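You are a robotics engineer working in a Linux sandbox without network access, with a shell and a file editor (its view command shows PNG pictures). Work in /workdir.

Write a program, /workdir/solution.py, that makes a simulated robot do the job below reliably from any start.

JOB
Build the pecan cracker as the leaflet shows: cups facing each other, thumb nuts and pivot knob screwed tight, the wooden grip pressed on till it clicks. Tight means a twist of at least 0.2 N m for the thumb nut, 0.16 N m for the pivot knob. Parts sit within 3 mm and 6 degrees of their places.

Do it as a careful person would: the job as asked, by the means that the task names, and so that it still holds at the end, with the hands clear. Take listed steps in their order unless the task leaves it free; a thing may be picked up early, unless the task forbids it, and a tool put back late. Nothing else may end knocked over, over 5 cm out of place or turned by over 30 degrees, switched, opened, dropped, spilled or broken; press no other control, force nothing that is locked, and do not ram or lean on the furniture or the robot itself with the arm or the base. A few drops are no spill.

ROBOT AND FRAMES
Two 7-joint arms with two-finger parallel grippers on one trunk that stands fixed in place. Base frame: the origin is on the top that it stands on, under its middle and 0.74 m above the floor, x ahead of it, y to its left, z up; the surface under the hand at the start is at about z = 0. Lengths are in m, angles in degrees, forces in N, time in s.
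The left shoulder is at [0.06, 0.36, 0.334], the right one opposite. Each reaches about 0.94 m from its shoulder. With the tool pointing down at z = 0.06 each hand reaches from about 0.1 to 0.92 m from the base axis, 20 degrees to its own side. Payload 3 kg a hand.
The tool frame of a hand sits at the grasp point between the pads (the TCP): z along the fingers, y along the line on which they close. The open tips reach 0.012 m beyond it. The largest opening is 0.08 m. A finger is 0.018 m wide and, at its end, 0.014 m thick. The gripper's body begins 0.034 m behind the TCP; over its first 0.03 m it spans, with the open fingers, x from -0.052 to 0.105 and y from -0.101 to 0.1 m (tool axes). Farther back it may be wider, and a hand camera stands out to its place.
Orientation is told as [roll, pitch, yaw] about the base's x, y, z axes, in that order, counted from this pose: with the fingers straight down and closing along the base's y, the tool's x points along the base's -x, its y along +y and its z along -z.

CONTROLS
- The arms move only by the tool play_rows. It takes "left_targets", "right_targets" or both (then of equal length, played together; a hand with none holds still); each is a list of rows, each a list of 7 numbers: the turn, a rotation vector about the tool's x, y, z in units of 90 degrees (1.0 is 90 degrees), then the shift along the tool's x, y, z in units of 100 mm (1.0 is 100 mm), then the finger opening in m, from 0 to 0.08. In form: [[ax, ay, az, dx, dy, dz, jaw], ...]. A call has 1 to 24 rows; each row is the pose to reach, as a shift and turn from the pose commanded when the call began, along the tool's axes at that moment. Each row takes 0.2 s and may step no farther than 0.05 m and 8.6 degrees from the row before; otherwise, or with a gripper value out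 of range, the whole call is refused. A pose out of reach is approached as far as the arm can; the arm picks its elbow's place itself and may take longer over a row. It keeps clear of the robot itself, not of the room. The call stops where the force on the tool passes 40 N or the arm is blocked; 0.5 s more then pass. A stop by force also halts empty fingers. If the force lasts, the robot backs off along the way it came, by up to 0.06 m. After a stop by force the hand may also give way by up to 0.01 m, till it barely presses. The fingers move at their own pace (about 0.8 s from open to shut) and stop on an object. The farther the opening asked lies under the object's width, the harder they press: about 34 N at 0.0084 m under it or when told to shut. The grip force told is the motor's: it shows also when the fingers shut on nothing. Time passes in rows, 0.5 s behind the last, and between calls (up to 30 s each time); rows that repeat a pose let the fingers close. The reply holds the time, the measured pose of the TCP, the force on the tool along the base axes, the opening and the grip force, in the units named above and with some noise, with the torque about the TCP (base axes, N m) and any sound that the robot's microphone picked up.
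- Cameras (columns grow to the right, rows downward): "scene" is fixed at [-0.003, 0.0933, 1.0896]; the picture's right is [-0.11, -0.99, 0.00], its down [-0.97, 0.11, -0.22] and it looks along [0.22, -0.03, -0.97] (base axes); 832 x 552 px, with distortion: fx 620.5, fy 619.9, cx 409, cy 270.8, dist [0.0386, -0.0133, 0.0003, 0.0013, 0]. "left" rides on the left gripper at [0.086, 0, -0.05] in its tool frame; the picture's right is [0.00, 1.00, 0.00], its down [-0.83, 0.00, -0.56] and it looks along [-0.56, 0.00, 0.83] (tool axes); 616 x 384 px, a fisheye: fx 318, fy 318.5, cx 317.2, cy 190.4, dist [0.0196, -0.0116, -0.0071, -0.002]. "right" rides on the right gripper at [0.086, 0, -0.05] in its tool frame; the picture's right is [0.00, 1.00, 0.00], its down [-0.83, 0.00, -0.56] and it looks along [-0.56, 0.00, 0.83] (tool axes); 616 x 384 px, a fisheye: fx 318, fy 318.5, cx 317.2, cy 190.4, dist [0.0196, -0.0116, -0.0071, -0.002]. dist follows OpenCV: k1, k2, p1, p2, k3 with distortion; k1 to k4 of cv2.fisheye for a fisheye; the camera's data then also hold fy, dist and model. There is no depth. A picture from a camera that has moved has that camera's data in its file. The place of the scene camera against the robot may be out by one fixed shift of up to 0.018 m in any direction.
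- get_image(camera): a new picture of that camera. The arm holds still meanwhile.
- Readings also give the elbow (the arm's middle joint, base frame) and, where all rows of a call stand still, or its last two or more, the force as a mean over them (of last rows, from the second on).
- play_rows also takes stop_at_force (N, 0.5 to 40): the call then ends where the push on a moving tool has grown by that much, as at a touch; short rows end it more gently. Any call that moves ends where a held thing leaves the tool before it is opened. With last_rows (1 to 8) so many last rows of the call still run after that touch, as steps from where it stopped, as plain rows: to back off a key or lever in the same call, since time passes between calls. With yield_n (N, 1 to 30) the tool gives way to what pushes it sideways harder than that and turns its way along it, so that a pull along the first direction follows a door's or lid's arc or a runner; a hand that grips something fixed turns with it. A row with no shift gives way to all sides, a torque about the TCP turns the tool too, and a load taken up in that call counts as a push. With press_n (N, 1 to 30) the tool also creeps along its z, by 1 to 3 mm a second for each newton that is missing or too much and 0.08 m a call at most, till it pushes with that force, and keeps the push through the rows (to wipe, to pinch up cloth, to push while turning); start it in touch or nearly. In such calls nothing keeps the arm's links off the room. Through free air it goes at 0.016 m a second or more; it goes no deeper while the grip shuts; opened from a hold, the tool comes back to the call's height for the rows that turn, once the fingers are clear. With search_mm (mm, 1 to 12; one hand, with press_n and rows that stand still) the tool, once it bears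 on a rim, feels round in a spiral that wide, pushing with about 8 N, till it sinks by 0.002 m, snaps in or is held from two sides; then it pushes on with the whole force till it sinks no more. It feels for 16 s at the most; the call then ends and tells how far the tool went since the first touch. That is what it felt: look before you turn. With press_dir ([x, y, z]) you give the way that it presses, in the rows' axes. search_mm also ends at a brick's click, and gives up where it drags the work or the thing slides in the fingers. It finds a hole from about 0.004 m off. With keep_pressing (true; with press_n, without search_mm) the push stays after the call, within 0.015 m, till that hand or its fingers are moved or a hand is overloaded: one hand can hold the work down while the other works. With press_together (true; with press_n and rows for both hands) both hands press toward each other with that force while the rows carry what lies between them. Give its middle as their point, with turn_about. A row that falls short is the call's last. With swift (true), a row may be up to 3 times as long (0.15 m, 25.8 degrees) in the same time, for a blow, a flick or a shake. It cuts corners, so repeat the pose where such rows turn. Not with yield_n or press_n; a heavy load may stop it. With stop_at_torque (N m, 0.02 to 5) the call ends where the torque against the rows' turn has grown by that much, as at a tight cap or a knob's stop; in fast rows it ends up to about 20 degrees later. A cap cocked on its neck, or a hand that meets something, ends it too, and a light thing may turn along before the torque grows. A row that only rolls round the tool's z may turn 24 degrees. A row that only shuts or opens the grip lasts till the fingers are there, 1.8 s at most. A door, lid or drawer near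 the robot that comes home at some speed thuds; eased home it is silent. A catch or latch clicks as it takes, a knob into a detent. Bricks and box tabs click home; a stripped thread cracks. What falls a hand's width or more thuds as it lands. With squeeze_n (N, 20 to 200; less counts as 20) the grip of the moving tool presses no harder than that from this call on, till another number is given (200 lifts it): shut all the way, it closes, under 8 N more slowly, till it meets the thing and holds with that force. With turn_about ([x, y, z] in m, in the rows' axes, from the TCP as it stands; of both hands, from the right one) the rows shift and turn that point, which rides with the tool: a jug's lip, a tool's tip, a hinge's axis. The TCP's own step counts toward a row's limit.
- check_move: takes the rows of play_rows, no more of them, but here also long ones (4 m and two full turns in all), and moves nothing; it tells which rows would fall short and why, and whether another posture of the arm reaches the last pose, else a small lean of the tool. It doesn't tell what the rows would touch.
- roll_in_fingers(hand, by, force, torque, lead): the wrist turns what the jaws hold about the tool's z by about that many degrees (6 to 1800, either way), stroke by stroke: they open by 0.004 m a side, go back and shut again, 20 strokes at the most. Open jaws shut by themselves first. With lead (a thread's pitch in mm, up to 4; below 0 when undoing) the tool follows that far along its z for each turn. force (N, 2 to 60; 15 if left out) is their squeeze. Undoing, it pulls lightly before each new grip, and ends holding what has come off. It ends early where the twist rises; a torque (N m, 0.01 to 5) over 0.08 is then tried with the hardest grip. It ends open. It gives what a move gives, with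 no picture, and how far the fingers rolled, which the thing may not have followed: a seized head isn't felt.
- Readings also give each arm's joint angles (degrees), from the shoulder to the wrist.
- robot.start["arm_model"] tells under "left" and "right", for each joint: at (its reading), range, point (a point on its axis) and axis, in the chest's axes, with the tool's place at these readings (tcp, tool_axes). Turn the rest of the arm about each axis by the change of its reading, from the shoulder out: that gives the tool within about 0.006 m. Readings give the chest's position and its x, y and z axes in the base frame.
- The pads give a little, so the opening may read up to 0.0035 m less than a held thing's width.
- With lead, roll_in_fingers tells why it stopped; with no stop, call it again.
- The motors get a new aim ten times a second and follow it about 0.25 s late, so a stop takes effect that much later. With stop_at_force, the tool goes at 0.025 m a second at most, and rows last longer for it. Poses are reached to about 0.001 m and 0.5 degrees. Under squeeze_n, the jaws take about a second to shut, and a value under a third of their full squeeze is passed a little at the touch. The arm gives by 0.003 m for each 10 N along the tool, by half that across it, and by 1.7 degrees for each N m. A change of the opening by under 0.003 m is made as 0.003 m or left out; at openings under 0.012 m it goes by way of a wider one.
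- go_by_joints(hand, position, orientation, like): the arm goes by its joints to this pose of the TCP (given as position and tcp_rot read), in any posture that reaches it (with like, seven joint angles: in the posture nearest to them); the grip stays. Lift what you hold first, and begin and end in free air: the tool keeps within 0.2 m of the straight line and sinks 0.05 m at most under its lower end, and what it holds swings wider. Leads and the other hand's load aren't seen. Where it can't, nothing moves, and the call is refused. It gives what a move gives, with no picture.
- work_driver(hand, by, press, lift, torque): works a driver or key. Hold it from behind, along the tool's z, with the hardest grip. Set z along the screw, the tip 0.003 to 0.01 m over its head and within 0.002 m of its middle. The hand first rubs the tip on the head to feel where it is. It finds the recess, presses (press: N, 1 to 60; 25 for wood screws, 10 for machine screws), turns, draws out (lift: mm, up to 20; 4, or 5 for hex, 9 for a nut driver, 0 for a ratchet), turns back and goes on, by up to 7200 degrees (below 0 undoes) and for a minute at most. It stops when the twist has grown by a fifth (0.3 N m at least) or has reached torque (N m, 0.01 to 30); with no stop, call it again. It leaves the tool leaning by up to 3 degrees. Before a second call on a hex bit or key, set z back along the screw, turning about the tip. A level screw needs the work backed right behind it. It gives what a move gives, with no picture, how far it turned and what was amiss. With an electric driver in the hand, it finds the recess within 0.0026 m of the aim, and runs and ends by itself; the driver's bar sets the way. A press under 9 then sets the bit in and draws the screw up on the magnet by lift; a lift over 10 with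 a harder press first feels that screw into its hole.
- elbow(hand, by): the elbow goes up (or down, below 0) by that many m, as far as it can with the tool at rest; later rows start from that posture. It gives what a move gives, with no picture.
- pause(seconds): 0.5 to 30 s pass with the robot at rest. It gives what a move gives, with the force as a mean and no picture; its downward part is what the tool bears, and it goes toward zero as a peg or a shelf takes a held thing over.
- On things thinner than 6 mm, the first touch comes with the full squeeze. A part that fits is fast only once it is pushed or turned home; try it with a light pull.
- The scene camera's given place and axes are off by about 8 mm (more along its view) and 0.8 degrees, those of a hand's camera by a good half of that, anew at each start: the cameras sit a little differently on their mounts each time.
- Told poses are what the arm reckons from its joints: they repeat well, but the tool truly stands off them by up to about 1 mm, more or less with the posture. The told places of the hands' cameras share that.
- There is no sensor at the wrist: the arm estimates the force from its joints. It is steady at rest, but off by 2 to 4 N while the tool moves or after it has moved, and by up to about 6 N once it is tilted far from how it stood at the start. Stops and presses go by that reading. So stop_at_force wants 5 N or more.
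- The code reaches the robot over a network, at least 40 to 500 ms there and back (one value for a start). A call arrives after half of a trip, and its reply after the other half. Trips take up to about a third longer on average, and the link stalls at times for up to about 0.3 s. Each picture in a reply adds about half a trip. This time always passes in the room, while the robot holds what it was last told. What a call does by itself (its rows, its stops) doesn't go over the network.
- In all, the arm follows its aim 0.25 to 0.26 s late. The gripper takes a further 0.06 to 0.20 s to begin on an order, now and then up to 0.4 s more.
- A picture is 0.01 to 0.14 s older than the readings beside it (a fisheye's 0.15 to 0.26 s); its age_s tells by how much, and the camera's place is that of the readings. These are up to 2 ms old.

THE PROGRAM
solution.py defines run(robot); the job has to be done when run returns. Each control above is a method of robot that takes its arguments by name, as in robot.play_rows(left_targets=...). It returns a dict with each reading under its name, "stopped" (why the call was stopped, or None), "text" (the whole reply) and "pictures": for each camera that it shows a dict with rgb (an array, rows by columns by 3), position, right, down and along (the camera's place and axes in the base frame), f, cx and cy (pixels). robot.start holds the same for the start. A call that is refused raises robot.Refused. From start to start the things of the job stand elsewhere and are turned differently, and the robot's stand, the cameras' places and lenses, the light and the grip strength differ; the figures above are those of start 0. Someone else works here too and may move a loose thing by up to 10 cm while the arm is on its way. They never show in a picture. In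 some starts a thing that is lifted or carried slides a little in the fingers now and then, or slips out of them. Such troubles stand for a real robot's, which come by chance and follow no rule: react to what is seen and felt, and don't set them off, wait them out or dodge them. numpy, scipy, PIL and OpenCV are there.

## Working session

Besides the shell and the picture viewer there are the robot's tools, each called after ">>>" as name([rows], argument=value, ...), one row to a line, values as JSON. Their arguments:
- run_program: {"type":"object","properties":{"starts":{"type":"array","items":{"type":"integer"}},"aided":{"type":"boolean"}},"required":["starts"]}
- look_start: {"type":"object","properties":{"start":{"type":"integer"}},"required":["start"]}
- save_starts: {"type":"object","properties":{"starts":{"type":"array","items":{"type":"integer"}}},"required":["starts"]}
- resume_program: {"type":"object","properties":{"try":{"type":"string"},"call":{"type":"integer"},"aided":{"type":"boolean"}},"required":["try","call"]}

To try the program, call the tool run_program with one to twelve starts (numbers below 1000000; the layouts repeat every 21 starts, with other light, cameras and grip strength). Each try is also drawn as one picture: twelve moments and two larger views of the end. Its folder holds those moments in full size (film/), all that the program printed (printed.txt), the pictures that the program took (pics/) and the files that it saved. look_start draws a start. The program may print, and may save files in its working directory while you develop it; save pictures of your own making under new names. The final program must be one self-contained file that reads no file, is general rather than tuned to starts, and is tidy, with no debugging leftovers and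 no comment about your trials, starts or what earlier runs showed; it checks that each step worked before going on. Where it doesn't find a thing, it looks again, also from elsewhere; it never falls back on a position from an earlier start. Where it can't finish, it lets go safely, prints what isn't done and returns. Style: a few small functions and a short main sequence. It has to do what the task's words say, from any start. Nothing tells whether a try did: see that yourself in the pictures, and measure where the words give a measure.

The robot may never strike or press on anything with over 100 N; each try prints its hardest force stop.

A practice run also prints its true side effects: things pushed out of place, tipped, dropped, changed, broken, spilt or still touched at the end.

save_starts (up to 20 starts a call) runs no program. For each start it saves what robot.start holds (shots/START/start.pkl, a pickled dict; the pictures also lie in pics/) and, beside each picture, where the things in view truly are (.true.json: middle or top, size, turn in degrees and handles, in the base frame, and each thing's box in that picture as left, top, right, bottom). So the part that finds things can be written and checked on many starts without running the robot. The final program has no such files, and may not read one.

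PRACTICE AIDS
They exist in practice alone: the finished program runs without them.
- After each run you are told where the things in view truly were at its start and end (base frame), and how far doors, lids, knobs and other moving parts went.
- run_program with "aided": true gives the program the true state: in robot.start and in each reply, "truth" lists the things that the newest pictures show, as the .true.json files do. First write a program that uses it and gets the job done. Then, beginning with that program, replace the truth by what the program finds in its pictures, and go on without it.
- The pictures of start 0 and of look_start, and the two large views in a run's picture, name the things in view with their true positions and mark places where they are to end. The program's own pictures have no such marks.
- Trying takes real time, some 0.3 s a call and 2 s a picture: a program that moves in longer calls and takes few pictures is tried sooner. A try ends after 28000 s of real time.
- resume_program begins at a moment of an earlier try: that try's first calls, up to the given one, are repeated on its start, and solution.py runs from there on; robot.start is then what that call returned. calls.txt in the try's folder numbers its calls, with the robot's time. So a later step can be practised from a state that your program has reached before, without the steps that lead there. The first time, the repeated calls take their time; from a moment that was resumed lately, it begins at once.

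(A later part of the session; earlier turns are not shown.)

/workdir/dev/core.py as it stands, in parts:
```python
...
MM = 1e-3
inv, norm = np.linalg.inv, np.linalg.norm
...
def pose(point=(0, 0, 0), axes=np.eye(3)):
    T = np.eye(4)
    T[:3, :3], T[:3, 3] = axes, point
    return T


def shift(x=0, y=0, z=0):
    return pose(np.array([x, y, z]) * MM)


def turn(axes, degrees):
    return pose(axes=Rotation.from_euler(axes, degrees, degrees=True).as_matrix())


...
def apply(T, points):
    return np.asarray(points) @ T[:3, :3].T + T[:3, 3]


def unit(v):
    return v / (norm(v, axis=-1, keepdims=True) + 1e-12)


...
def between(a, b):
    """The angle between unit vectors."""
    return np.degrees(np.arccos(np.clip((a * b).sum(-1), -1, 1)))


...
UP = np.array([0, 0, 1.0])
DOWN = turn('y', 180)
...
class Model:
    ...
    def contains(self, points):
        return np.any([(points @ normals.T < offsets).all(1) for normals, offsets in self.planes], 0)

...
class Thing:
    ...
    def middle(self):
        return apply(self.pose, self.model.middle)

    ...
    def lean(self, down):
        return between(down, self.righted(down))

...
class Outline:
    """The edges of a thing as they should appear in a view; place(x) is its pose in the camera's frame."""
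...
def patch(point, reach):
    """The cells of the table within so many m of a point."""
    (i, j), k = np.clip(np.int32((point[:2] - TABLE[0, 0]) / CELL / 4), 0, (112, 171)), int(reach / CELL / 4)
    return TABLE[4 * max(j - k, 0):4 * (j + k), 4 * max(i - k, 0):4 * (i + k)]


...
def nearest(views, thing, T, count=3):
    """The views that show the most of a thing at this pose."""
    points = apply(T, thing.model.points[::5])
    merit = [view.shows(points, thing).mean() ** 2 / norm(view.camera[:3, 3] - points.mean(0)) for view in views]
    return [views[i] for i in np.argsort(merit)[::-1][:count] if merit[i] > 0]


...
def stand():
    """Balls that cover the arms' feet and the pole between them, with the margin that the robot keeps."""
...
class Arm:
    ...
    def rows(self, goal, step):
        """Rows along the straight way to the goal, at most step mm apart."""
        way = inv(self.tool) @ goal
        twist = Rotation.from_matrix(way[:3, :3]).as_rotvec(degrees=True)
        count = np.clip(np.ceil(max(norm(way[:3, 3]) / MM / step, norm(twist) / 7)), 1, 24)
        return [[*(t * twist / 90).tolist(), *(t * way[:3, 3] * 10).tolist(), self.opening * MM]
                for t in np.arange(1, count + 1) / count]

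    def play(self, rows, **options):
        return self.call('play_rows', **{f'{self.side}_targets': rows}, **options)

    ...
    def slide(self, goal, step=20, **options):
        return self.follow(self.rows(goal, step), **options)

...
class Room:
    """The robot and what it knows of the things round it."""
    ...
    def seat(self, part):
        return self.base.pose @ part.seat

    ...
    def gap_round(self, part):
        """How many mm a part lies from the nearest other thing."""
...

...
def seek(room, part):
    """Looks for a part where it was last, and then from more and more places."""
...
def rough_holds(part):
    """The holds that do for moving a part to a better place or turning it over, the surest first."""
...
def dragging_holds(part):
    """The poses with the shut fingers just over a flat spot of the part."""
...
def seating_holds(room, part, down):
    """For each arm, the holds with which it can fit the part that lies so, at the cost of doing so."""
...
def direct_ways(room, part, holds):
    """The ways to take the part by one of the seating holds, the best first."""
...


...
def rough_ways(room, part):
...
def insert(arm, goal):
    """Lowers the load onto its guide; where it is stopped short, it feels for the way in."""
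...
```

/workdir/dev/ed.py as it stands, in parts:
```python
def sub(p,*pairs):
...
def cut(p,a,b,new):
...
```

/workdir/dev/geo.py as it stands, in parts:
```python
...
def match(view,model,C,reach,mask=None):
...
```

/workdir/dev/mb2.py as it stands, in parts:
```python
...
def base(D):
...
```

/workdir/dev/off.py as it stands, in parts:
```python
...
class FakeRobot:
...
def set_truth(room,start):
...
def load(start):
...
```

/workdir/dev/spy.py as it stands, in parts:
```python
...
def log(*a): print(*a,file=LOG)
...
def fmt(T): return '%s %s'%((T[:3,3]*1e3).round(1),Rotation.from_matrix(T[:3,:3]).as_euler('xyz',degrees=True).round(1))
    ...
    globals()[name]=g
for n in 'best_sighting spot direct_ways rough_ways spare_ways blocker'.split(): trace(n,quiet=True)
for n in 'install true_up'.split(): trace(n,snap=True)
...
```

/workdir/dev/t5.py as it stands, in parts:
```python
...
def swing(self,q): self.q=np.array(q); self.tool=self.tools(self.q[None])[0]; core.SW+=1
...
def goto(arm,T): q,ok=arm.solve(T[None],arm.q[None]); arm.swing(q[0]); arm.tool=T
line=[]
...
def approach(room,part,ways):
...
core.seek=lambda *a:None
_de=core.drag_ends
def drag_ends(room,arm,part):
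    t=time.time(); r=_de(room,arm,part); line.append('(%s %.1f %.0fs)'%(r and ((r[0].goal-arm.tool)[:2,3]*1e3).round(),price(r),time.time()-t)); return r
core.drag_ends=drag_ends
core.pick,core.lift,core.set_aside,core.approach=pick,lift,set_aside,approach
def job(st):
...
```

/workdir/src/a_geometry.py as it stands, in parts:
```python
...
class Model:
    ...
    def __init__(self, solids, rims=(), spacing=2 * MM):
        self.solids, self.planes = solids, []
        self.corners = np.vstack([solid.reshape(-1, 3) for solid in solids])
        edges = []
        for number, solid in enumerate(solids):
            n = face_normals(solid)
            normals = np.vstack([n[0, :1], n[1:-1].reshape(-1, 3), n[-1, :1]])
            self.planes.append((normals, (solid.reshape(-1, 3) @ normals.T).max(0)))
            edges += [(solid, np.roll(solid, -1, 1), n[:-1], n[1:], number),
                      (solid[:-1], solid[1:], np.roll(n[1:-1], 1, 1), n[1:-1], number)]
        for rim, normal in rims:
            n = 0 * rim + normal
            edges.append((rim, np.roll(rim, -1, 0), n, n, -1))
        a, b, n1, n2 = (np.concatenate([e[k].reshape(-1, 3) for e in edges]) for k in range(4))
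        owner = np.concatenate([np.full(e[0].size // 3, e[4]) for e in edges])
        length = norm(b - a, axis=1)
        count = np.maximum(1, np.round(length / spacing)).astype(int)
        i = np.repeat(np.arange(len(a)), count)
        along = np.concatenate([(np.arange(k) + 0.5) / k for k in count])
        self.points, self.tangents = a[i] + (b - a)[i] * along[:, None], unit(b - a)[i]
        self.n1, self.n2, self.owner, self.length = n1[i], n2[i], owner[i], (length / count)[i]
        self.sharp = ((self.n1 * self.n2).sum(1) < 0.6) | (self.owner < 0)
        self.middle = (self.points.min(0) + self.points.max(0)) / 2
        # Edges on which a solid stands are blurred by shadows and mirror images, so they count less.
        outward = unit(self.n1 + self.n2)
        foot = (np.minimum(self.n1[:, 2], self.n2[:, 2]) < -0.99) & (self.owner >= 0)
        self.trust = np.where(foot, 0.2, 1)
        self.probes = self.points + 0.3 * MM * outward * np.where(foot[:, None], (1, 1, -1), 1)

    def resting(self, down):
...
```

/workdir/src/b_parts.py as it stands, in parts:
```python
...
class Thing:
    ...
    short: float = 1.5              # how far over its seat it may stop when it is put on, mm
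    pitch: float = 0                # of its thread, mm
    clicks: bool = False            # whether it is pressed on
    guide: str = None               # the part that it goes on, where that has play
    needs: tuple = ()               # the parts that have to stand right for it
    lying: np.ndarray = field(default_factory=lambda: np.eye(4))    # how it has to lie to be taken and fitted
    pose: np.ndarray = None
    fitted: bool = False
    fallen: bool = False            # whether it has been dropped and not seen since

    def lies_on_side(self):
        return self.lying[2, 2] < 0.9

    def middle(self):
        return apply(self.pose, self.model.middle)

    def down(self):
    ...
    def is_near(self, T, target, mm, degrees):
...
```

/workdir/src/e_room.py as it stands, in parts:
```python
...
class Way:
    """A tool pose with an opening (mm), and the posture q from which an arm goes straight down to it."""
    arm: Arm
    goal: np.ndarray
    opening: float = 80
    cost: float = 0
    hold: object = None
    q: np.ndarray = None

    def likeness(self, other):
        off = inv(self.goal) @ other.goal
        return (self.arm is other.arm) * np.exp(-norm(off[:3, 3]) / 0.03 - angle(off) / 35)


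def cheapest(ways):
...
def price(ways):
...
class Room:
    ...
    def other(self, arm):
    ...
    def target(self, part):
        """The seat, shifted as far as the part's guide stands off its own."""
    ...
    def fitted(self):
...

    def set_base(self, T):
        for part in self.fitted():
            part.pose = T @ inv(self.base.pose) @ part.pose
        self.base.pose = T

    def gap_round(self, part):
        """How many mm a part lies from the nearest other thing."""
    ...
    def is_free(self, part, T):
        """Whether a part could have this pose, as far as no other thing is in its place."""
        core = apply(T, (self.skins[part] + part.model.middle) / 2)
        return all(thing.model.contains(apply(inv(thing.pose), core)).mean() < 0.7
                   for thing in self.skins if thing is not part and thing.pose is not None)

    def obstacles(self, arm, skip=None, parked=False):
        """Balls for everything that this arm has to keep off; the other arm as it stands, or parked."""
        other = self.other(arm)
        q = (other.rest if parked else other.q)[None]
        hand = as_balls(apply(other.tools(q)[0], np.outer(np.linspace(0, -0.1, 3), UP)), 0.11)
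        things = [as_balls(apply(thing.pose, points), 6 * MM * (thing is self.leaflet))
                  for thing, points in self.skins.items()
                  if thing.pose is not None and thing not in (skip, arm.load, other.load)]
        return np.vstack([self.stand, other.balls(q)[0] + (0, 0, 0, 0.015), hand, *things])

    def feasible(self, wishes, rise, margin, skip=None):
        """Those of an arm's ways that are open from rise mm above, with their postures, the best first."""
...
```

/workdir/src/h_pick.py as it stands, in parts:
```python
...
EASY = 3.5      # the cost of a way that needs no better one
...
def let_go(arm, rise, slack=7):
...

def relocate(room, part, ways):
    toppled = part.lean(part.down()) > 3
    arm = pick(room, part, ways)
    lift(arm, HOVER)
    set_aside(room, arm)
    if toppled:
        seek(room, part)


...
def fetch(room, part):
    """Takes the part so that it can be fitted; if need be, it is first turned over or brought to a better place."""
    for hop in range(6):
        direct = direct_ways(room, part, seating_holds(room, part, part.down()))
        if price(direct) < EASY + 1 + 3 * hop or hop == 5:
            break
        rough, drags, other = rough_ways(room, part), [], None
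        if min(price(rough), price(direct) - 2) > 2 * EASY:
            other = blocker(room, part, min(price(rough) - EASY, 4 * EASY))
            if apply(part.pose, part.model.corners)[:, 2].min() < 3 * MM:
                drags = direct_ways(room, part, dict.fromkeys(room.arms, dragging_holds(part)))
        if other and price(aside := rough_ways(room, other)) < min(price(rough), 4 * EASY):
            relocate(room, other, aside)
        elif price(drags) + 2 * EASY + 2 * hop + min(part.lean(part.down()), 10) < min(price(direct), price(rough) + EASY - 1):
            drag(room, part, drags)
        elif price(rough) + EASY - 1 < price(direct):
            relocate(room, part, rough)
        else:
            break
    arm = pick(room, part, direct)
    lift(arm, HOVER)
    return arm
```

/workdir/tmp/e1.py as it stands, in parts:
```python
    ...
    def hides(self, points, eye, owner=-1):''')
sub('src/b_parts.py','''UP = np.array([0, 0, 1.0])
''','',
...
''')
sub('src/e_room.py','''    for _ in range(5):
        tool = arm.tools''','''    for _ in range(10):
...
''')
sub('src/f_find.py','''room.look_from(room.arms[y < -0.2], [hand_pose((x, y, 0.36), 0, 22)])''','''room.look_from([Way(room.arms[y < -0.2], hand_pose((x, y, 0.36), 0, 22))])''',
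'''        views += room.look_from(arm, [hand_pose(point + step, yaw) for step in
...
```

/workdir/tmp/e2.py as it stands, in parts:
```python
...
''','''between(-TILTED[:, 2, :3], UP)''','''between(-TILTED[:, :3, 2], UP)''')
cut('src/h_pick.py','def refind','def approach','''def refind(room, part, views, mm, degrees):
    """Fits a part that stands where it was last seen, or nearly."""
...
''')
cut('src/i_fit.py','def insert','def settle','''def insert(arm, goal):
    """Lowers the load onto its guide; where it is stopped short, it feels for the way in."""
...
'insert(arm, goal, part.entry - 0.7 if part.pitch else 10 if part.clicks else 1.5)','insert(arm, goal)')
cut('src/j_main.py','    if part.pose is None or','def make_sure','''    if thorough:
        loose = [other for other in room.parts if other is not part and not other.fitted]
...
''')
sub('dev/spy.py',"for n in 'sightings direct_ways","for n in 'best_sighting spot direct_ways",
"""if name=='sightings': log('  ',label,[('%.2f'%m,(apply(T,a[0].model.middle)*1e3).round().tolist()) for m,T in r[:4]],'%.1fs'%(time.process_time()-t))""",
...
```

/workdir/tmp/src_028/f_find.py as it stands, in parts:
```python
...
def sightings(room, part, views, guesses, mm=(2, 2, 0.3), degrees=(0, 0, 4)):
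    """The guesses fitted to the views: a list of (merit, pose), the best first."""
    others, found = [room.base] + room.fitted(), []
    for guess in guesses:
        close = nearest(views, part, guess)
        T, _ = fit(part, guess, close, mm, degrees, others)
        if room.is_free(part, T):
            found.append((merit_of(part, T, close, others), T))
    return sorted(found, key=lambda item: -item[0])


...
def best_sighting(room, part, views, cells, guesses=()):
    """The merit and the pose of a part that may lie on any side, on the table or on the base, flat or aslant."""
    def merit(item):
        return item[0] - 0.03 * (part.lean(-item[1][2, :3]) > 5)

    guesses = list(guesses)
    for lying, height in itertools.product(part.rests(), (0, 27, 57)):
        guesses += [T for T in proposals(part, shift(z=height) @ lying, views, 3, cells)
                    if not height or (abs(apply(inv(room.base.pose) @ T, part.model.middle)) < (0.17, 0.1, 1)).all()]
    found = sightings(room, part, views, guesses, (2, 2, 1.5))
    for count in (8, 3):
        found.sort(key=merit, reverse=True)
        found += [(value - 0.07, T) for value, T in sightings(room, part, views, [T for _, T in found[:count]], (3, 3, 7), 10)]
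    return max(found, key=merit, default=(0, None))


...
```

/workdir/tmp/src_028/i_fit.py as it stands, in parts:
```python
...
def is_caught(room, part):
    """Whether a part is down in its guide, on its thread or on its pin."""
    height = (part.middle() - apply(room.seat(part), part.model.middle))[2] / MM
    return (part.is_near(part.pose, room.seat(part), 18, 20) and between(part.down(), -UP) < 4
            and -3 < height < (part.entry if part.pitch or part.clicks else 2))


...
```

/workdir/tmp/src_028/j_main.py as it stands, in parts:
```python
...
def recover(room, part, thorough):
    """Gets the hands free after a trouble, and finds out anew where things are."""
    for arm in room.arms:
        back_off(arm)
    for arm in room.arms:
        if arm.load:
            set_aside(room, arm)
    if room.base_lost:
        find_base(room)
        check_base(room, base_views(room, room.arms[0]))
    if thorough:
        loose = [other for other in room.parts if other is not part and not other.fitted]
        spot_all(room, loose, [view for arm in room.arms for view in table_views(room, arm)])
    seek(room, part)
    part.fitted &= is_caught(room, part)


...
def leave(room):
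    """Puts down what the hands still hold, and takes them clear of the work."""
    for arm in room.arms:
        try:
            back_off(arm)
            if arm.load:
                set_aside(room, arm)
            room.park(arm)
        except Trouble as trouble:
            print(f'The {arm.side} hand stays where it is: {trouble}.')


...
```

```bash
cd /workdir/dev; export OPENBLAS_NUM_THREADS=1; cat > t29.py <<'E'
from t5 import *
import t5
st,pi=int(sys.argv[1]),int(sys.argv[2])
room=Room(FakeRobot(st)); set_truth(room,st)
for a in room.arms: a.swing(a.rest)
for p in room.parts[:pi]: p.pose=room.seat(p); p.fitted=True
part=room.parts[pi]; print(fmt(room.base.pose),fmt(room.leaflet.pose),fmt(part.pose),room.gap_round(part))
for p in room.parts[pi:]: print(p.name,(p.middle()*1e3).round(),end='; ')
print()
drags=direct_ways(room,part,dict.fromkeys(room.arms,dragging_holds(part)))
w=drags[0]; arm=w.arm; arm.swing(w.q); goto(arm,w.goal); print(fmt(w.goal@DOWN))
_f=room.feasible
def f(ws,rise,*a,**k):
    r=_f(ws,rise,*a,**k)
    if rise==30: print(len(ws),[(((x.goal-arm.tool)[:2,3]*1e3).round().tolist(),round(x.cost,1)) for x in r])
    return r
room.feasible=f
for e in t5._de(room,arm,part)[:6]: print(((e.goal-arm.tool)[:2,3]*1e3).round(),round(e.cost,1))
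H=rough_holds(part); print(len(H),[(round(h.cost,1),round(h.width)) for h in H[:200:10]])
E
python3 t29.py 20 2 | sed 's/np.float64//g' | cut -c1-500;  python3 t29.py 9 9 | sed 's/np.float64//g' | cut -c1-500
```

```text
[351.  57.   0.] [  0.   0. -89.] [612.  38.   0.] [  0.   0. -92.] [468.2  67.    0. ] [  0.   0. -88.] 27.542121119700962
ram [468.  72.  17.]; keeper plate [ 336. -159.    4.]; thumb nut [259. 335.   7.]; thumb nut [399. 331.   7.]; thumb nut [377. 274.   7.]; spacer [ 461. -150.   10.]; lever [ 243. -245.   13.]; pivot knob [ 116. -185.    8.]; toggle link [ 238. -166.    4.]; grip [211. -73.  14.]; shell guard [526. 322.  28.]; 
[468.   72.1  35. ] [  0.  -0. 137.]
8 [([-1.0, 40.0], (1.5)), ([1.0, -40.0], (1.7)), ([-10.0, -39.0], (2.5))]
2 [([-1.0, 80.0], (0.9)), ([1.0, -80.0], (2.7))]
2 [([-2.0, 120.0], (1.2))]
1 [([-3.0, 160.0], (1.6))]
1 [([-3.0, 200.0], (2.1))]
1 [([-4.0, 240.0], (2.7))]
[-1. 80.] 19.1
[ -2. 120.] 19.2
[-1. 40.] 19.4
[ -3. 160.] 19.4
[  1. -40.] 19.5
[ -3. 200.] 19.6
2340 [((0.2), 18), ((1.1), 18), ((1.3), 18), ((1.7), 18), ((1.8), 18), ((2.0), 18), ((2.1), 18), ((2.2), 18), ((2.3), 18), ((2.3), 18), ((2.4), 18), ((2.5), 18), ((2.6), 18), ((2.7), 18), ((2.8), 18), ((2.8), 18), ((2.9), 18), ((2.9), 18), ((3.1), 18), ((3.2), 18)]
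[326. -61.   0.] [  0.   0. -92.] [ 651. -112.    0.] [  0.   0. -86.] [ 184. -209.    0.] [  0.   0. -83.] 39.4930429051808
pivot knob [ 184. -209.    8.]; toggle link [ 231. -417.    4.]; grip [ 331. -320.   14.]; shell guard [438. 181.  28.]; 
[ 182.9 -213.2   34.4] [   0.  -20. -105.]
20 [([-39.0, -9.0], (0.5)), ([-40.0, 1.0], (0.6)), ([-35.0, -19.0], (0.6)), ([-29.0, -27.0], (0.9)), ([-38.0, 12.0], (1.0)), ([-21.0, -34.0], (2.4)), ([-34.0, 21.0], (2.4))]
3 [([-80.0, 3.0], (1.4)), ([-77.0, 23.0], (2.0))]
2 [([-115.0, 35.0], (2.1)), ([-120.0, 4.0], (2.5))]
2 [([-153.0, 47.0], (3.2)), ([-160.0, 6.0], (5.0))]
2 []
0 []
[-38.  12.] 18.7
[-153.   47.] 18.7
[-115.   35.] 18.8
[-34.  21.] 18.9
[-40.   1.] 18.9
[-77.  23.] 19.2
2400 [((0.6), 33), ((0.6), 33), ((0.6), 33), ((0.6), 33), ((0.6), 33), ((0.9), 33), ((0.9), 33), ((0.9), 33), ((0.9), 33), ((0.9), 33), ((0.9), 33), ((1.0), 33), ((1.0), 33), ((1.0), 33), ((1.0), 33), ((1.3), 33), ((1.3), 33), ((1.3), 33), ((1.3), 33), ((1.3), 33)]
```

```bash
cd /workdir; export OPENBLAS_NUM_THREADS=1; python3 - <<'E'
import sys; sys.path.insert(0,'dev')
from ed import *
sub('src/e_room.py',"""    q: np.ndarray = None

""","""    q: np.ndarray = None
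    step: np.ndarray = None         # the shift by which a part is to be dragged from there

""")
cut('src/h_pick.py','def drag_ends','def relocate','''def drag_ways(room, part):
    """Ways to draw a part along the table to where it can be gripped, at the cost of doing both."""
    was, found = part.pose, []
    seating, rough = seating_holds(room, part, part.down()), dict.fromkeys(room.arms, rough_holds(part)[:320:8])
    starts = direct_ways(room, part, dict.fromkeys(room.arms, dragging_holds(part)))[:150]
    starts = [way for k, way in enumerate(starts) if all(way.likeness(other) < 0.3 for other in starts[:k])][:5]
    obstacles, points = room.obstacles(room.arms[0], part, parked=True), apply(was, room.skins[part])

    def gap(step):
        return (cdist(points + step, obstacles[:, :3]) - obstacles[:, 3]).min()

    trails, least = dict.fromkeys(range(0, 360, 15), starts), min(gap(0), 0.01) - 1.5 * MM
    for length in np.arange(1, 7) * 0.04:
        for yaw, ways in trails.items():
            ahead = (room.base.pose @ turn('z', yaw))[:3, 0]
            step, clear = pose(length * ahead), ways and min(gap(length * ahead), gap((length - 0.02) * ahead)) > least
            trails[yaw] = [way for way in ways if clear and room.feasible([replace(way, goal=step @ way.goal)], 30, 2, part)]
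            if trails[yaw]:
                part.pose = step @ was
                onward = min(price(direct_ways(room, part, seating)), price(direct_ways(room, part, rough)) + EASY - 1)
                found += [replace(way, step=step, cost=way.cost / 2 + onward + 5 * length) for way in trails[yaw]]
        if price(found) < EASY + 25 * length:
            break
    part.pose = was
    return cheapest(found)


def drag(room, part, ways):
    """Draws a part under the tips of the shut fingers."""
    way = approach(room, part, ways)[0]
    arm, down = way.arm, dict(press_n=4, press_dir=(-way.goal[2, :3]).tolist())
    arm.play(arm.rows(arm.tool, 1) * 8, **down)
    arm.slide(way.step @ arm.tool, 5, **down)
    part.pose = way.step @ part.pose
    let_go(arm, 30)
    seek(room, part)


''')
sub('src/h_pick.py',"""price(drags) + 2 * EASY + 2 * hop + min(part.lean(part.down()), 10) < min(""","""price(drags) + 1 + hop < min(""",
"""                drags = direct_ways(room, part, dict.fromkeys(room.arms, dragging_holds(part)))
        if other""","""                drags = drag_ways(room, part)
        if other""")
cut('dev/t5.py','_de=core.drag_ends','core.pick,core.lift','''_de=core.drag_ways
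def drag_ways(room,part):
    t=time.time(); r=_de(room,part); line.append('(%s %.1f vs %.1f %.0fs)'%(r and (r[0].step[:2,3]*1e3).round(),price(r),price(rough_ways(room,part))+2.5,time.time()-t)); return r
core.drag_ways=drag_ways
''')
sub('dev/spy.py','rough_ways spare_ways','rough_ways drag_ways spare_ways')
E
python3 dev/build.py; cd dev; (python3 t5.py 20 6 9 > ../tmp/d1.txt 2>&1 &  python3 t5.py 15 18 19 > ../tmp/d2.txt 2>&1; wait); cat ../tmp/d1.txt ../tmp/d2.txt
```

```text
1822 lines
20 ANVI[r3.3>1.7] ([ -4. 240.] 8.7 vs 9.5 54s) RAM[r7.0>1.3] PLAT[l1.7>1.3] NUT[r1.7>3.0] KNOB[l1.2>2.4] GRIP[l0.6>0.4] 143 swings 145s
6 ([ 80. -89.] 6.0 vs 52.5 49s) DRAG-pan[r6.0] RAM[r1.1>1.7] plat:l4.1 LINK[r3.3>0.6] 134 swings 120s
9 RAM[r3.0>2.1] PLAT[l6.7>2.0] SPAC[l1.5>1.6] ([-34.  21.] 4.4 vs 10.4 55s) DRAG-knob[l4.4] KNOB[l1.6>2.4] LINK[r3.6>2.4] GRIP[l0.6>0.8] 200 swings 209s
15 ([ 38. -11.] 4.0 vs 12.2 40s) DRAG-pan[r4.0] PLAT[l4.7>2.7] ([] 50.0 vs 52.5 16s) GUAR[r1.5>0.7] NUT[r3.5>4.3] GRIP[l1.0>0.6] 179 swings 157s
18 PAN[l3.0>2.5] ANVI[l2.2>1.3] ([ 52. -60.] 3.4 vs 11.0 46s) DRAG-ram[r3.4] NUT[r1.9>2.8] 142 swings 146s
19 ([97. 71.] 3.7 vs 52.5 29s) DRAG-plat[l3.7] SPAC[r3.4>0.5] LEVE[r1.8>0.3] KNOB[r3.5>2.6] GRIP[r0.4>1.6] 153 swings 108s
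```

```bash
cd /workdir; cat > dev/t30.py <<'E'
# collect best_sighting cases with their candidates
from off import *
import re,ast
def cases(pattern):
    for d in sorted(glob.glob('/workdir/runs/'+pattern)):
        seen={}
        for l in open(d+'/log.txt'):
            m=re.match(r'\s+best_sighting (.*?) (\[[\d, ]+\]) ([\d.-]+) (.*)\| TRUE (\[.*\]) ',l)
            if not m or m[4].startswith('False'): continue
            est=np.array(ast.literal_eval(re.match(r'\((\[.*?\])',m[4])[1]))*1e-3; tr=ast.literal_eval(m[5])
            if not tr or float(m[3])<0.4: continue
            t=min(tr,key=lambda t:norm(t[0]-est))
            if norm(t[0]-est)>0.05: continue
            key=(m[1],t[2]); seen[key]=seen.get(key,0)+1
            if seen[key]>4: continue
            yield os.path.basename(d),ast.literal_eval(m[2]),m[1],est,t,int(re.search(r'lean (\d+)',m[4])[1])
if __name__=='__main__':
    for c in cases(sys.argv[1]): print(c[0][4:],c[1][:2],c[2],'est z %.0f lean %d'%(c[3][2]*1e3,c[5]),'true z %.0f tilt %d'%(c[4][0][2]*1e3,c[4][2]),'off %.1f'%(norm(c[3]-c[4][0])*1e3), '' if abs(c[5]-c[4][2])<6 else '<<<')
E
cd dev; python3 t30.py '028*' | awk '{print}' | cut -c1-110 | grep -c .; python3 t30.py '028*' | grep -v "lean 0 .*tilt 0 off [012]\." | cut -c1-110
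```

```text
81
start0 [182, 185] anvil est z 49 lean 90 true z 54 tilt 180 off 13.0 <<<
start0 [188, 191] anvil est z 48 lean 90 true z 54 tilt 180 off 7.3 <<<
start0 [211, 214] anvil est z 46 lean 93 true z 54 tilt 180 off 8.2 <<<
start0 [251, 254] anvil est z 25 lean 90 true z 25 tilt 90 off 1.0 
start0 [1044, 1047] grip est z 14 lean 77 true z 13 tilt 76 off 1.4 
start0 [1050, 1053] grip est z 14 lean 77 true z 13 tilt 76 off 1.4 
start0 [1082, 1085] grip est z 14 lean 90 true z 14 tilt 90 off 1.0 
start0 [1112, 1115] grip est z 14 lean 90 true z 14 tilt 90 off 1.0 
start0 [1118, 1121] grip est z 14 lean 90 true z 14 tilt 90 off 1.0 
start10 [641, 644] lever est z 12 lean 89 true z 12 tilt 90 off 1.4 
start10 [647, 650] lever est z 12 lean 89 true z 12 tilt 90 off 1.4 
start10 [672, 675] lever est z 13 lean 89 true z 12 tilt 90 off 1.4 
start13 [93, 96] shell pan est z 4 lean 0 true z 6 tilt 0 off 3.0 
start13 [163, 166] anvil est z 19 lean 90 true z 20 tilt 90 off 1.4 
start13 [169, 172] anvil est z 20 lean 90 true z 20 tilt 90 off 1.0 
start16 [337, 340] keeper plate est z 4 lean 180 true z 4 tilt 0 off 0.0 <<<
start16 [367, 370] keeper plate est z 4 lean 180 true z 4 tilt 0 off 1.0 <<<
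start16 [373, 376] keeper plate est z 3 lean 180 true z 4 tilt 0 off 1.4 <<<
start16 [407, 410] keeper plate est z 40 lean 90 true z 40 tilt 90 off 0.0 
start16 [1107, 1111] grip est z 14 lean 90 true z 14 tilt 90 off 1.0 
start16 [1114, 1117] grip est z 14 lean 90 true z 14 tilt 90 off 0.0 
start18 [83, 86] shell pan est z 7 lean 180 true z 6 tilt 0 off 1.4 <<<
start18 [433, 436] thumb nut est z 31 lean 0 true z 34 tilt 180 off 3.2 <<<
start18 [439, 442] thumb nut est z 31 lean 0 true z 34 tilt 180 off 3.2 <<<
start18 [675, 678] thumb nut est z 62 lean 0 true z 66 tilt 180 off 4.2 <<<
start18 [698, 701] thumb nut est z 62 lean 0 true z 66 tilt 180 off 4.1 <<<
start20 [748, 751] ram est z 17 lean 0 true z 18 tilt 48 off 1.7 <<<
start20 [754, 757] ram est z 19 lean 0 true z 18 tilt 48 off 1.7 <<<
start20 [760, 763] ram est z 19 lean 0 true z 18 tilt 48 off 1.7 <<<
start20 [993, 996] keeper plate est z 61 lean 0 true z 61 tilt 2 off 0.0 
start20 [999, 1002] keeper plate est z 61 lean 0 true z 61 tilt 2 off 0.0 
start20 [1393, 1396] spacer est z 10 lean 0 true z 10 tilt 180 off 1.0 <<<
start20 [1399, 1403] spacer est z 10 lean 0 true z 10 tilt 180 off 1.0 <<<
start20 [1771, 1774] grip est z 13 lean 79 true z 13 tilt 75 off 1.4 
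start20 [1777, 1780] grip est z 13 lean 79 true z 13 tilt 75 off 1.4 
start4 [305, 308] thumb nut est z 13 lean 99 true z 13 tilt 90 off 0.0 <<<
start4 [311, 314] thumb nut est z 13 lean 90 true z 13 tilt 90 off 1.0 
start4 [328, 331] thumb nut est z 12 lean 90 true z 13 tilt 90 off 1.7 
start4 [334, 337] thumb nut est z 13 lean 90 true z 13 tilt 90 off 1.4 
start4 [351, 355] thumb nut est z 21 lean 5 true z 7 tilt 0 off 23.2 
start4 [691, 694] thumb nut est z 19 lean 3 true z 7 tilt 0 off 21.2 
start4 [1479, 1482] grip est z 14 lean 77 true z 14 tilt 76 off 1.0 
start4 [1485, 1488] grip est z 13 lean 77 true z 14 tilt 76 off 1.0 
start5 [264, 267] ram est z 54 lean 11 true z 53 tilt 11 off 1.4 
start5 [270, 273] ram est z 53 lean 11 true z 53 tilt 11 off 1.4 
```

```bash
cd /workdir; export OPENBLAS_NUM_THREADS=1; python3 - <<'E'
import sys; sys.path.insert(0,'dev')
from ed import *
sub('src/e_room.py','''    def obstacles(self''','''    def is_resting(self, part, T):
        """Whether a part at this pose would touch the table or what is built, without being sunk in it."""
        def buried(points, things):
            return (points[:, 2] < 0).any() or any(thing.model.contains(apply(inv(thing.pose), points)).any()
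                                                   for thing in things if thing is not part)

        corners = part.model.corners + 1.5 * MM * unit(part.model.middle - part.model.corners)
        return (buried(apply(shift(z=-3.5) @ T, self.skins[part]), [self.base] + self.fitted())
                and not buried(apply(shift(z=1.5) @ T, corners), [self.base] + self.fitted()[1:]))

    def obstacles(self''')
sub('src/f_find.py','(0, 27, 57))','(0, 27, 39, 57))',
"        return item[0] - 0.03 * (part.lean(-item[1][2, :3]) > 5)","        return item[0] - 0.03 * (part.lean(-item[1][2, :3]) > 5) - 0.12 * (not room.is_resting(part, item[1]))")
E
python3 dev/build.py; cd dev; cat > t31.py <<'E'
from t30 import *
k=int(sys.argv[1]); out=[]
_s=core.sightings; REC=[]
def sightings(*a):
    r=_s(*a); REC.extend((m,T,len(a)>5) for m,T in r); return r
core.sightings=sightings
for i,(run,ns,name,est,t,lean) in enumerate(cases(sys.argv[2])):
    if i%2!=k: continue
    room=None; V=[]
    for n in ns[::-1][:0]+sorted(ns): room,v=at(run+'/',n,room) if 0 else at(run,n,room); V.append(v)
    cand=[p for p in room.parts if p.name==name]; part=next((p for p in cand if not p.fitted),cand[-1]); REC.clear()
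    m,T=best_sighting(room,part,V,patch(np.array(t[0]),0.14),[room.seat(part)]+([part.pose] if part.pose is not None else []))
    others=[room.base]+room.fitted(); rec=[]
    for mm,X,free in sorted(REC,key=lambda r:-r[0])[:25]:
        close=nearest(V,part,X); W=sum(Outline(v,part,lambda x:inv(v.camera)@X,np.zeros(1),others).weights.sum() for v in close)
        rec.append(dict(m=mm,T=X,free=free,W=W,rest=room.is_resting(part,X),mid=apply(X,part.model.middle),lean=part.lean(-X[2,:3]),tilt=between(X[2,:3],UP)))
    out.append((run,ns,name,t,rec))
    if T is None: print(run[4:],ns[:2],name,'NONE'); continue
    off=norm(apply(T,part.model.middle)-t[0])*1e3; tilt=between(T[2,:3],UP); d=abs(tilt-t[2])
    if name in('keeper plate','spacer','toggle link'): d=min(d,abs(180-tilt-t[2]))
    if off>3 or d>6: print(run[4:],ns[:2],name,'%.2f off %.1f tilt %.0f true %d'%(m,off,tilt,t[2]),flush=True)
pickle.dump(out,open(f'../tmp/cases{k}.pkl','wb'))
E
(python3 t31.py 0 '028*' > ../tmp/d1.txt 2>&1 &  python3 t31.py 1 '028*' > ../tmp/d2.txt 2>&1; wait); cat ../tmp/d1.txt ../tmp/d2.txt
```

```text
1832 lines
start0 [188, 191] anvil 0.70 off 1.2 tilt 0 true 180
start0 [1050, 1053] grip 0.74 off 1.3 tilt 90 true 76
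start18 [83, 86] shell pan 0.87 off 1.2 tilt 180 true 0
start18 [433, 436] thumb nut 0.80 off 3.4 tilt 0 true 180
start20 [748, 751] ram 0.43 off 12.8 tilt 90 true 48
start20 [760, 763] ram 0.49 off 1.9 tilt 0 true 48
start4 [305, 308] thumb nut 0.42 off 0.8 tilt 99 true 90
start4 [351, 355] thumb nut 0.23 off 123.3 tilt 0 true 0
start4 [1485, 1488] grip 0.51 off 0.5 tilt 90 true 76
start18 [439, 442] thumb nut 0.82 off 3.4 tilt 0 true 180
start20 [754, 757] ram 0.38 off 8.1 tilt 97 true 48
start4 [691, 694] thumb nut 0.32 off 14.9 tilt 175 true 0
start4 [1479, 1482] grip 0.33 off 16.0 tilt 90 true 76
```

```bash
cd /workdir/dev; cat > t32.py <<'E'
from off import *
C=pickle.load(open('../tmp/cases0.pkl','rb'))+pickle.load(open('../tmp/cases1.pkl','rb'))
want=[int(a) for a in sys.argv[1:]]
for run,ns,name,t,rec in C:
    if ns[0] in want:
        print(run,ns,name,t); seen=[]
        for r in rec:
            key=(round(r['tilt']/8),*np.round(r['mid']*1e3/3))
            if key in seen: continue
            seen.append(key)
            if len(seen)<6: print('   m %.2f W %.0f rest %d free %d tilt %.0f'%(r['m'],r['W'],r['rest'],r['free'],r['tilt']),((r['mid']-t[0])*1e3).round(1))
E
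python3 t32.py 188 182 83 433 675 1050 1479 305
```

```text
028_start0 [188, 191, 182, 185] anvil ([0.392, 0.097, 0.054], 124.0, 180)
   m 0.70 W 1795 rest 1 free 1 tilt 1 [-1.2  0.4 -0.2]
   m 0.62 W 864 rest 0 free 1 tilt 92 [ 3.  -2.7 -6.7]
   m 0.61 W 1015 rest 0 free 1 tilt 92 [-1.2 -5.4 -7.4]
   m 0.55 W 1046 rest 0 free 0 tilt 90 [-1.8 -6.  -6.4]
   m 0.54 W 846 rest 1 free 0 tilt 180 [ 5.7 -1.1 -0. ]
028_start0 [1050, 1053, 1044, 1047] grip ([0.032, -0.173, 0.013], 46.0, 76)
   m 0.84 W 683 rest 1 free 1 tilt 79 [-0.5  0.1  0.6]
   m 0.84 W 683 rest 1 free 1 tilt 78 [-0.5  0.1  0.6]
   m 0.74 W 627 rest 1 free 0 tilt 90 [-0.2  0.   1.3]
   m 0.54 W 610 rest 1 free 1 tilt 88 [-1.2 -1.5  1.3]
   m 0.44 W 765 rest 0 free 1 tilt 21 [-2.4  1.7 -0.7]
028_start18 [83, 86] shell pan ([0.336, 0.393, 0.006], -103.0, 0)
   m 0.87 W 449 rest 1 free 0 tilt 180 [0.4 0.9 0.5]
   m 0.84 W 1537 rest 0 free 1 tilt 3 [ 0.3  2.  -2.1]
   m 0.82 W 1522 rest 1 free 0 tilt 0 [-0.1  1.2 -0.5]
   m 0.81 W 423 rest 0 free 1 tilt 176 [-0.6  1.4 -3.2]
   m 0.43 W 1122 rest 1 free 0 tilt 0 [ -0.9 -46.9  -0.2]
028_start18 [433, 436] thumb nut ([0.404, 0.296, 0.034], -158.0, 180)
   m 0.80 W 443 rest 0 free 0 tilt 0 [-0.3  1.1 -3.2]
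   m 0.70 W 262 rest 1 free 0 tilt 180 [-0.4  1.2  0. ]
   m 0.41 W 338 rest 0 free 1 tilt 102 [0.5 0.1 1.5]
   m 0.39 W 356 rest 0 free 0 tilt 180 [-0.2  1.4 10.5]
   m 0.31 W 355 rest 1 free 0 tilt 90 [0.5 0.2 5. ]
028_start18 [675, 678] thumb nut ([0.37, 0.265, 0.066], 77.0, 180)
   m 0.63 W 473 rest 0 free 1 tilt 1 [-1.2  0.9 -4.2]
   m 0.59 W 244 rest 1 free 1 tilt 179 [-1.3  0.7 -0.6]
   m 0.25 W 340 rest 0 free 1 tilt 7 [-89.2   0.4 -20.6]
   m 0.24 W 334 rest 0 free 0 tilt 0 [-88.3   0.7 -20.4]
   m 0.21 W 105 rest 1 free 0 tilt 90 [-129.7  -12.3  -53.4]
028_start4 [305, 308] thumb nut ([0.468, -0.074, 0.013], -90.0, 90)
   m 0.49 W 111 rest 1 free 1 tilt 99 [ 0.5 -0.   0.6]
   m 0.49 W 111 rest 1 free 1 tilt 99 [0.6 0.1 0.4]
   m 0.46 W 135 rest 0 free 1 tilt 107 [-114.1   21.9   58.7]
   m 0.41 W 109 rest 1 free 0 tilt 90 [-1.   0.  -0.3]
   m 0.40 W 124 rest 0 free 1 tilt 6 [-136.6  120.5   52.6]
028_start0 [182, 185] anvil ([0.392, 0.097, 0.054], 124.0, 180)
   m 0.78 W 712 rest 1 free 1 tilt 180 [-1.2  0.2 -0.1]
   m 0.70 W 543 rest 0 free 1 tilt 92 [ 9.6 -7.9 -5.3]
   m 0.66 W 1097 rest 1 free 0 tilt 0 [-1.2  0.3 -0.1]
   m 0.57 W 888 rest 1 free 0 tilt 0 [ 4.4 -8.  -0.1]
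   m 0.49 W 525 rest 1 free 1 tilt 180 [ 5.8 -1.1 -0.1]
028_start4 [1479, 1482] grip ([0.385, -0.559, 0.014], 122.0, 76)
   m 0.46 W 461 rest 0 free 1 tilt 8 [-9.5 -2.9 -4. ]
   m 0.41 W 428 rest 0 free 1 tilt 169 [-8.  -2.5 -4.6]
   m 0.37 W 455 rest 1 free 1 tilt 90 [-14.4  -2.7   1. ]
   m 0.36 W 455 rest 1 free 1 tilt 90 [-14.6  -2.7   1. ]
   m 0.33 W 395 rest 0 free 1 tilt 93 [-9.5  2.7 -4.8]
```

```bash
cd /workdir; export OPENBLAS_NUM_THREADS=1; grep -n "trust\|probes" src/*.py | cut -c1-150; cat dev/t21.py
```

```text
src/a_geometry.py:147:        self.trust = np.where(foot, 0.2, 1)
src/a_geometry.py:148:        self.probes = self.points + 0.3 * MM * outward * np.where(foot[:, None], (1, 1, -1), 1)
src/a_geometry.py:174:        return i[~self.hides(self.probes[i], eye, self.owner[i])]
src/c_vision.py:98:        i = i[view.shows(apply(view.camera @ C, model.probes[i]), thing, others)]
src/c_vision.py:102:        self.weights = np.minimum(norm(along, axis=1), 6) * model.trust[i]
src/c_vision.py:250:        i = i[view.shows(apply(T, model.probes[i]), thing, others)]
from off import *
# spot_all on the survey views of recent runs
for d in sys.argv[1:]:
    run=os.path.basename(d); L=open(d+'/log.txt').read().splitlines()
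    end=next(i for i,l in enumerate(L) if 'install' in l)
    ns=[int(l.split()[1]) for l in L[:end] if l.startswith('    look')]
    room=None; V=[]
    for n in ns:
        room,v=at(run,n,room); V.append(v)
    st=pickle.load(open(sorted(glob.glob(d+'/v/state*.pkl'),key=lambda f:int(f.split('state')[1][:-4]))[0],'rb')); restore(room,st)
    V=[v for v in V if abs(v.tool[2,3]-0.22)<0.003 and v.tool[2,2]>-0.9]
    for p in room.parts: p.pose=None
    t=time.time(); out=[]
    TT=true_things(int(run.split('start')[1]))
    for p in room.parts:
        f=sightings(room,p,V,proposals(p,p.lying,V,6)); p.pose=next((T for m,T in f if m>.5),None)
        e=[p.error(p.pose,T@p.lying) for n,T in TT if n==p.name] if p.pose is not None else []
        out.append('%s %.2f%s'%(p.name.split()[-1][:4],f[0][0] if f else 0,'' if e and min(e)[0]<4 and min(e)[1]<4 else ' ??%s'%(np.round(min(e)) if e else None)))
    print(run,len(V),*out,'%.0fs'%(time.time()-t),flush=True)
```

```bash
cd /workdir; export OPENBLAS_NUM_THREADS=1; python3 - <<'E'
import sys; sys.path.insert(0,'dev')
from ed import *
sub('src/a_geometry.py',"""        # Edges on which a solid stands are blurred by shadows and mirror images, so they count less.
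        outward = unit(self.n1 + self.n2)
        foot = (np.minimum(self.n1[:, 2], self.n2[:, 2]) < -0.99) & (self.owner >= 0)
        self.trust = np.where(foot, 0.2, 1)
        self.probes = self.points + 0.3 * MM * outward * np.where(foot[:, None], (1, 1, -1), 1)
""",'''        self.probes = self.points + 0.3 * MM * unit(self.n1 + self.n2) * np.where(self.feet(-UP)[:, None], (1, 1, -1), 1)

    def feet(self, down):
        """Which points lie on the edges on which the solids stand."""
        return (np.maximum(self.n1 @ down, self.n2 @ down) > 0.98) & (self.owner >= 0)
''')
sub('src/c_vision.py',"""        self.weights = np.minimum(norm(along, axis=1), 6) * model.trust[i]
""","""        # Edges on which a solid stands are blurred by shadows and mirror images, so they count less.
        self.weights = np.minimum(norm(along, axis=1), 6) * np.where(model.feet(-(view.camera @ C)[2, :3])[i], 0.2, 1)
""")
sub('src/f_find.py','0.12 * (not room','0.2 * (not room')
E
python3 dev/build.py; cd dev; (python3 t31.py 0 '028*' > ../tmp/d1.txt 2>&1 &  python3 t31.py 1 '028*' > ../tmp/d2.txt 2>&1; wait); cat ../tmp/d1.txt ../tmp/d2.txt; python3 t32.py 188 83 433 675 1479 305 
```

```text
1833 lines
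start18 [83, 86] shell pan 0.87 off 2.5 tilt 180 true 0
start20 [748, 751] ram 0.27 off 2.4 tilt 0 true 48
start20 [760, 763] ram 0.49 off 1.9 tilt 0 true 48
start4 [351, 355] thumb nut 0.18 off 6.4 tilt 90 true 0
start4 [1485, 1488] grip 0.43 off 0.8 tilt 90 true 76
start20 [754, 757] ram 0.38 off 7.5 tilt 85 true 48
start4 [691, 694] thumb nut 0.44 off 14.4 tilt 160 true 0
start4 [1479, 1482] grip 0.25 off 0.7 tilt 90 true 76
028_start0 [188, 191, 182, 185] anvil ([0.392, 0.097, 0.054], 124.0, 180)
   m 0.83 W 1760 rest 1 free 1 tilt 179 [-1.3  0.4 -0.2]
   m 0.70 W 1795 rest 1 free 1 tilt 1 [-1.2  0.4 -0.2]
   m 0.57 W 1579 rest 1 free 1 tilt 179 [ 5.7 -1.  -0.3]
   m 0.54 W 1616 rest 1 free 0 tilt 180 [ 4.5 -8.  -0.1]
   m 0.52 W 1681 rest 1 free 1 tilt 1 [ 4.3 -7.9 -0.3]
028_start18 [83, 86] shell pan ([0.336, 0.393, 0.006], -103.0, 0)
   m 0.87 W 1053 rest 1 free 1 tilt 178 [0.6 0.9 0.9]
   m 0.87 W 1059 rest 0 free 1 tilt 179 [ 0.9  1.6 -1.4]
   m 0.87 W 1059 rest 1 free 0 tilt 180 [ 0.9  1.7 -1.6]
   m 0.84 W 1537 rest 0 free 1 tilt 3 [ 0.3  2.  -2.1]
   m 0.82 W 1522 rest 1 free 0 tilt 0 [-0.1  1.2 -0.5]
028_start18 [433, 436] thumb nut ([0.404, 0.296, 0.034], -158.0, 180)
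   m 0.80 W 443 rest 0 free 0 tilt 0 [-0.3  1.1 -3.2]
   m 0.78 W 590 rest 1 free 0 tilt 180 [-0.3  1.2  0.3]
   m 0.34 W 462 rest 0 free 1 tilt 78 [ 2.8 -1.4  0.1]
   m 0.33 W 587 rest 0 free 1 tilt 90 [-16.3 -58.5  38.3]
   m 0.31 W 642 rest 0 free 0 tilt 180 [-1.7  3.4 10.7]
028_start18 [675, 678] thumb nut ([0.37, 0.265, 0.066], 77.0, 180)
   m 0.63 W 655 rest 1 free 1 tilt 179 [-1.2  0.8 -0.3]
   m 0.63 W 473 rest 0 free 1 tilt 1 [-1.2  0.9 -4.2]
   m 0.24 W 334 rest 0 free 0 tilt 0 [-88.3   0.7 -20.4]
   m 0.19 W 160 rest 1 free 1 tilt 84 [-124.5   -4.1  -50.7]
   m 0.17 W 373 rest 0 free 1 tilt 8 [ -3.8 -76.8  -4.3]
028_start4 [305, 308] thumb nut ([0.468, -0.074, 0.013], -90.0, 90)
   m 0.44 W 142 rest 1 free 1 tilt 99 [ 0.5 -0.   0.5]
   m 0.42 W 139 rest 1 free 0 tilt 90 [-0.9  0.  -0.3]
   m 0.38 W 124 rest 0 free 1 tilt 5 [-136.7  120.5   52.7]
   m 0.37 W 123 rest 0 free 0 tilt 0 [-139.6  119.    51.8]
   m 0.34 W 185 rest 1 free 1 tilt 100 [-97.1 -19.7  58.6]
028_start4 [1479, 1482] grip ([0.385, -0.559, 0.014], 122.0, 76)
   m 0.46 W 457 rest 0 free 1 tilt 8 [-9.4 -2.9 -4.1]
   m 0.37 W 603 rest 0 free 1 tilt 169 [-7.8 -2.5 -5.3]
   m 0.29 W 517 rest 0 free 1 tilt 93 [-6.6  2.   6.1]
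   m 0.29 W 622 rest 1 free 1 tilt 87 [-14.3  -2.    0.9]
   m 0.29 W 548 rest 1 free 1 tilt 80 [-0.5  1.6 -1.1]
```

```bash
cd /workdir; export OPENBLAS_NUM_THREADS=1; python3 - <<'E'
import sys; sys.path.insert(0,'dev')
from ed import *
sub('src/b_parts.py',"# whether it has been dropped and not seen since","# whether it may have toppled")
sub('src/e_room.py',"""        return all(thing.model.contains(apply(inv(thing.pose), core)).mean() < 0.7
                   for thing in self.skins if thing is not part and thing.pose is not None)
""","""        return all(thing.model.contains(apply(inv(thing.pose), core)).mean() < (0.7 if thing in self.built() else 0.1)
                   for thing in self.skins if thing is not part and thing.pose is not None)
""","[self.base] + self.fitted())","self.built())","[self.base] + self.fitted()[1:]))","[self.base] + self.fitted()[1:]))",
"""    def set_base(self""","""    def built(self):
        return [self.base] + self.fitted()

    def set_base(self""")
for f in ('f_find','h_pick','i_fit'): sub('src/%s.py'%f,'[room.base] + room.fitted()','room.built()')
sub('src/f_find.py',"""        return item[0] - 0.03 * (part.lean(-item[1][2, :3]) > 5) - 0.2 * (not room.is_resting(part, item[1]))
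""","""        toppled, resting = part.lean(-item[1][2, :3]) > 5, room.is_resting(part, item[1])
        return item[0] - (0.03 if part.fallen else 0.1) * toppled - 0.2 * (not resting)
""","""    part.pose = T
    return True
""","""    part.pose = T
    part.fallen |= part.lean(part.down()) > 5
    return True
""")
sub('src/i_fit.py',"""    height = (part.middle() - apply(room.seat(part), part.model.middle))[2] / MM
    return (part.is_near(part.pose, room.seat(part), 18, 20) and between(part.down(), -UP) < 4
            and -3 < height < (part.entry if part.pitch or part.clicks else 2))
""","""    *aside, height = (part.middle() - apply(room.target(part), part.model.middle)) / MM
    play, highest = (4, part.entry) if part.pitch or part.clicks else (18, 2)
    return (norm(aside) < play and -3 < height < highest and between(part.down(), -UP) < 4
            and part.is_near(part.pose, room.seat(part), 30, 20))
""")
sub('src/j_main.py',"""    if thorough:
        loose""","""    if thorough:
        part.fallen = True
        loose""","""    seek(room, part)
    part.fitted""","""    for other in room.parts:
        if other is part or other.fallen and not other.fitted:
            seek(room, other)
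    part.fitted""","""    except Trouble as trouble:
        print(f'Stopped at {trouble}. Not fitted:'""","""    except Exception as trouble:
        print(f'Stopped at {trouble}. Not fitted:'""")
E
grep -n "def best_sighting" -A18 src/f_find.py; grep -n "Exception as" -B10 -A4 src/j_main.py
```

```text
122:def best_sighting(room, part, views, cells, guesses=()):
123-    """The merit and the pose of a part that may lie on any side, on the table or on the base, flat or aslant."""
124-    def merit(item):
125-        toppled, resting = part.lean(-item[1][2, :3]) > 5, room.is_resting(part, item[1])
126-        return item[0] - (0.03 if part.fallen else 0.1) * toppled - 0.2 * (not resting)
127-
128-    guesses = list(guesses)
129-    for lying, height in itertools.product(part.rests(), (0, 27, 39, 57)):
130-        guesses += [T for T in proposals(part, shift(z=height) @ lying, views, 3, cells)
131-                    if not height or (abs(apply(inv(room.base.pose) @ T, part.model.middle)) < (0.17, 0.1, 1)).all()]
132-    found = sightings(room, part, views, guesses, (2, 2, 1.5))
133-    for count in (8, 3):
134-        found.sort(key=merit, reverse=True)
135-        found += [(value - 0.07, T) for value, T in sightings(room, part, views, [T for _, T in found[:count]], (3, 3, 7), 10)]
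136-    return max(found, key=merit, default=(0, None))
137-
138-
139-def inspect(room, part, T, views):
140-    """Takes a close look at where the part is thought to be, and returns whether it is there."""
59-
60-
61-def run(robot):
62-    room = Room(robot)
63-    try:
64-        survey(room)
65-        for part in room.parts:
66-            for name in part.needs:
67-                make_sure(room, room.part(name))
68-            make_sure(room, part)
69:    except Exception as trouble:
70-        print(f'Stopped at {trouble}. Not fitted:', ', '.join(part.name for part in room.parts if not part.fitted))
71-    leave(room)
```

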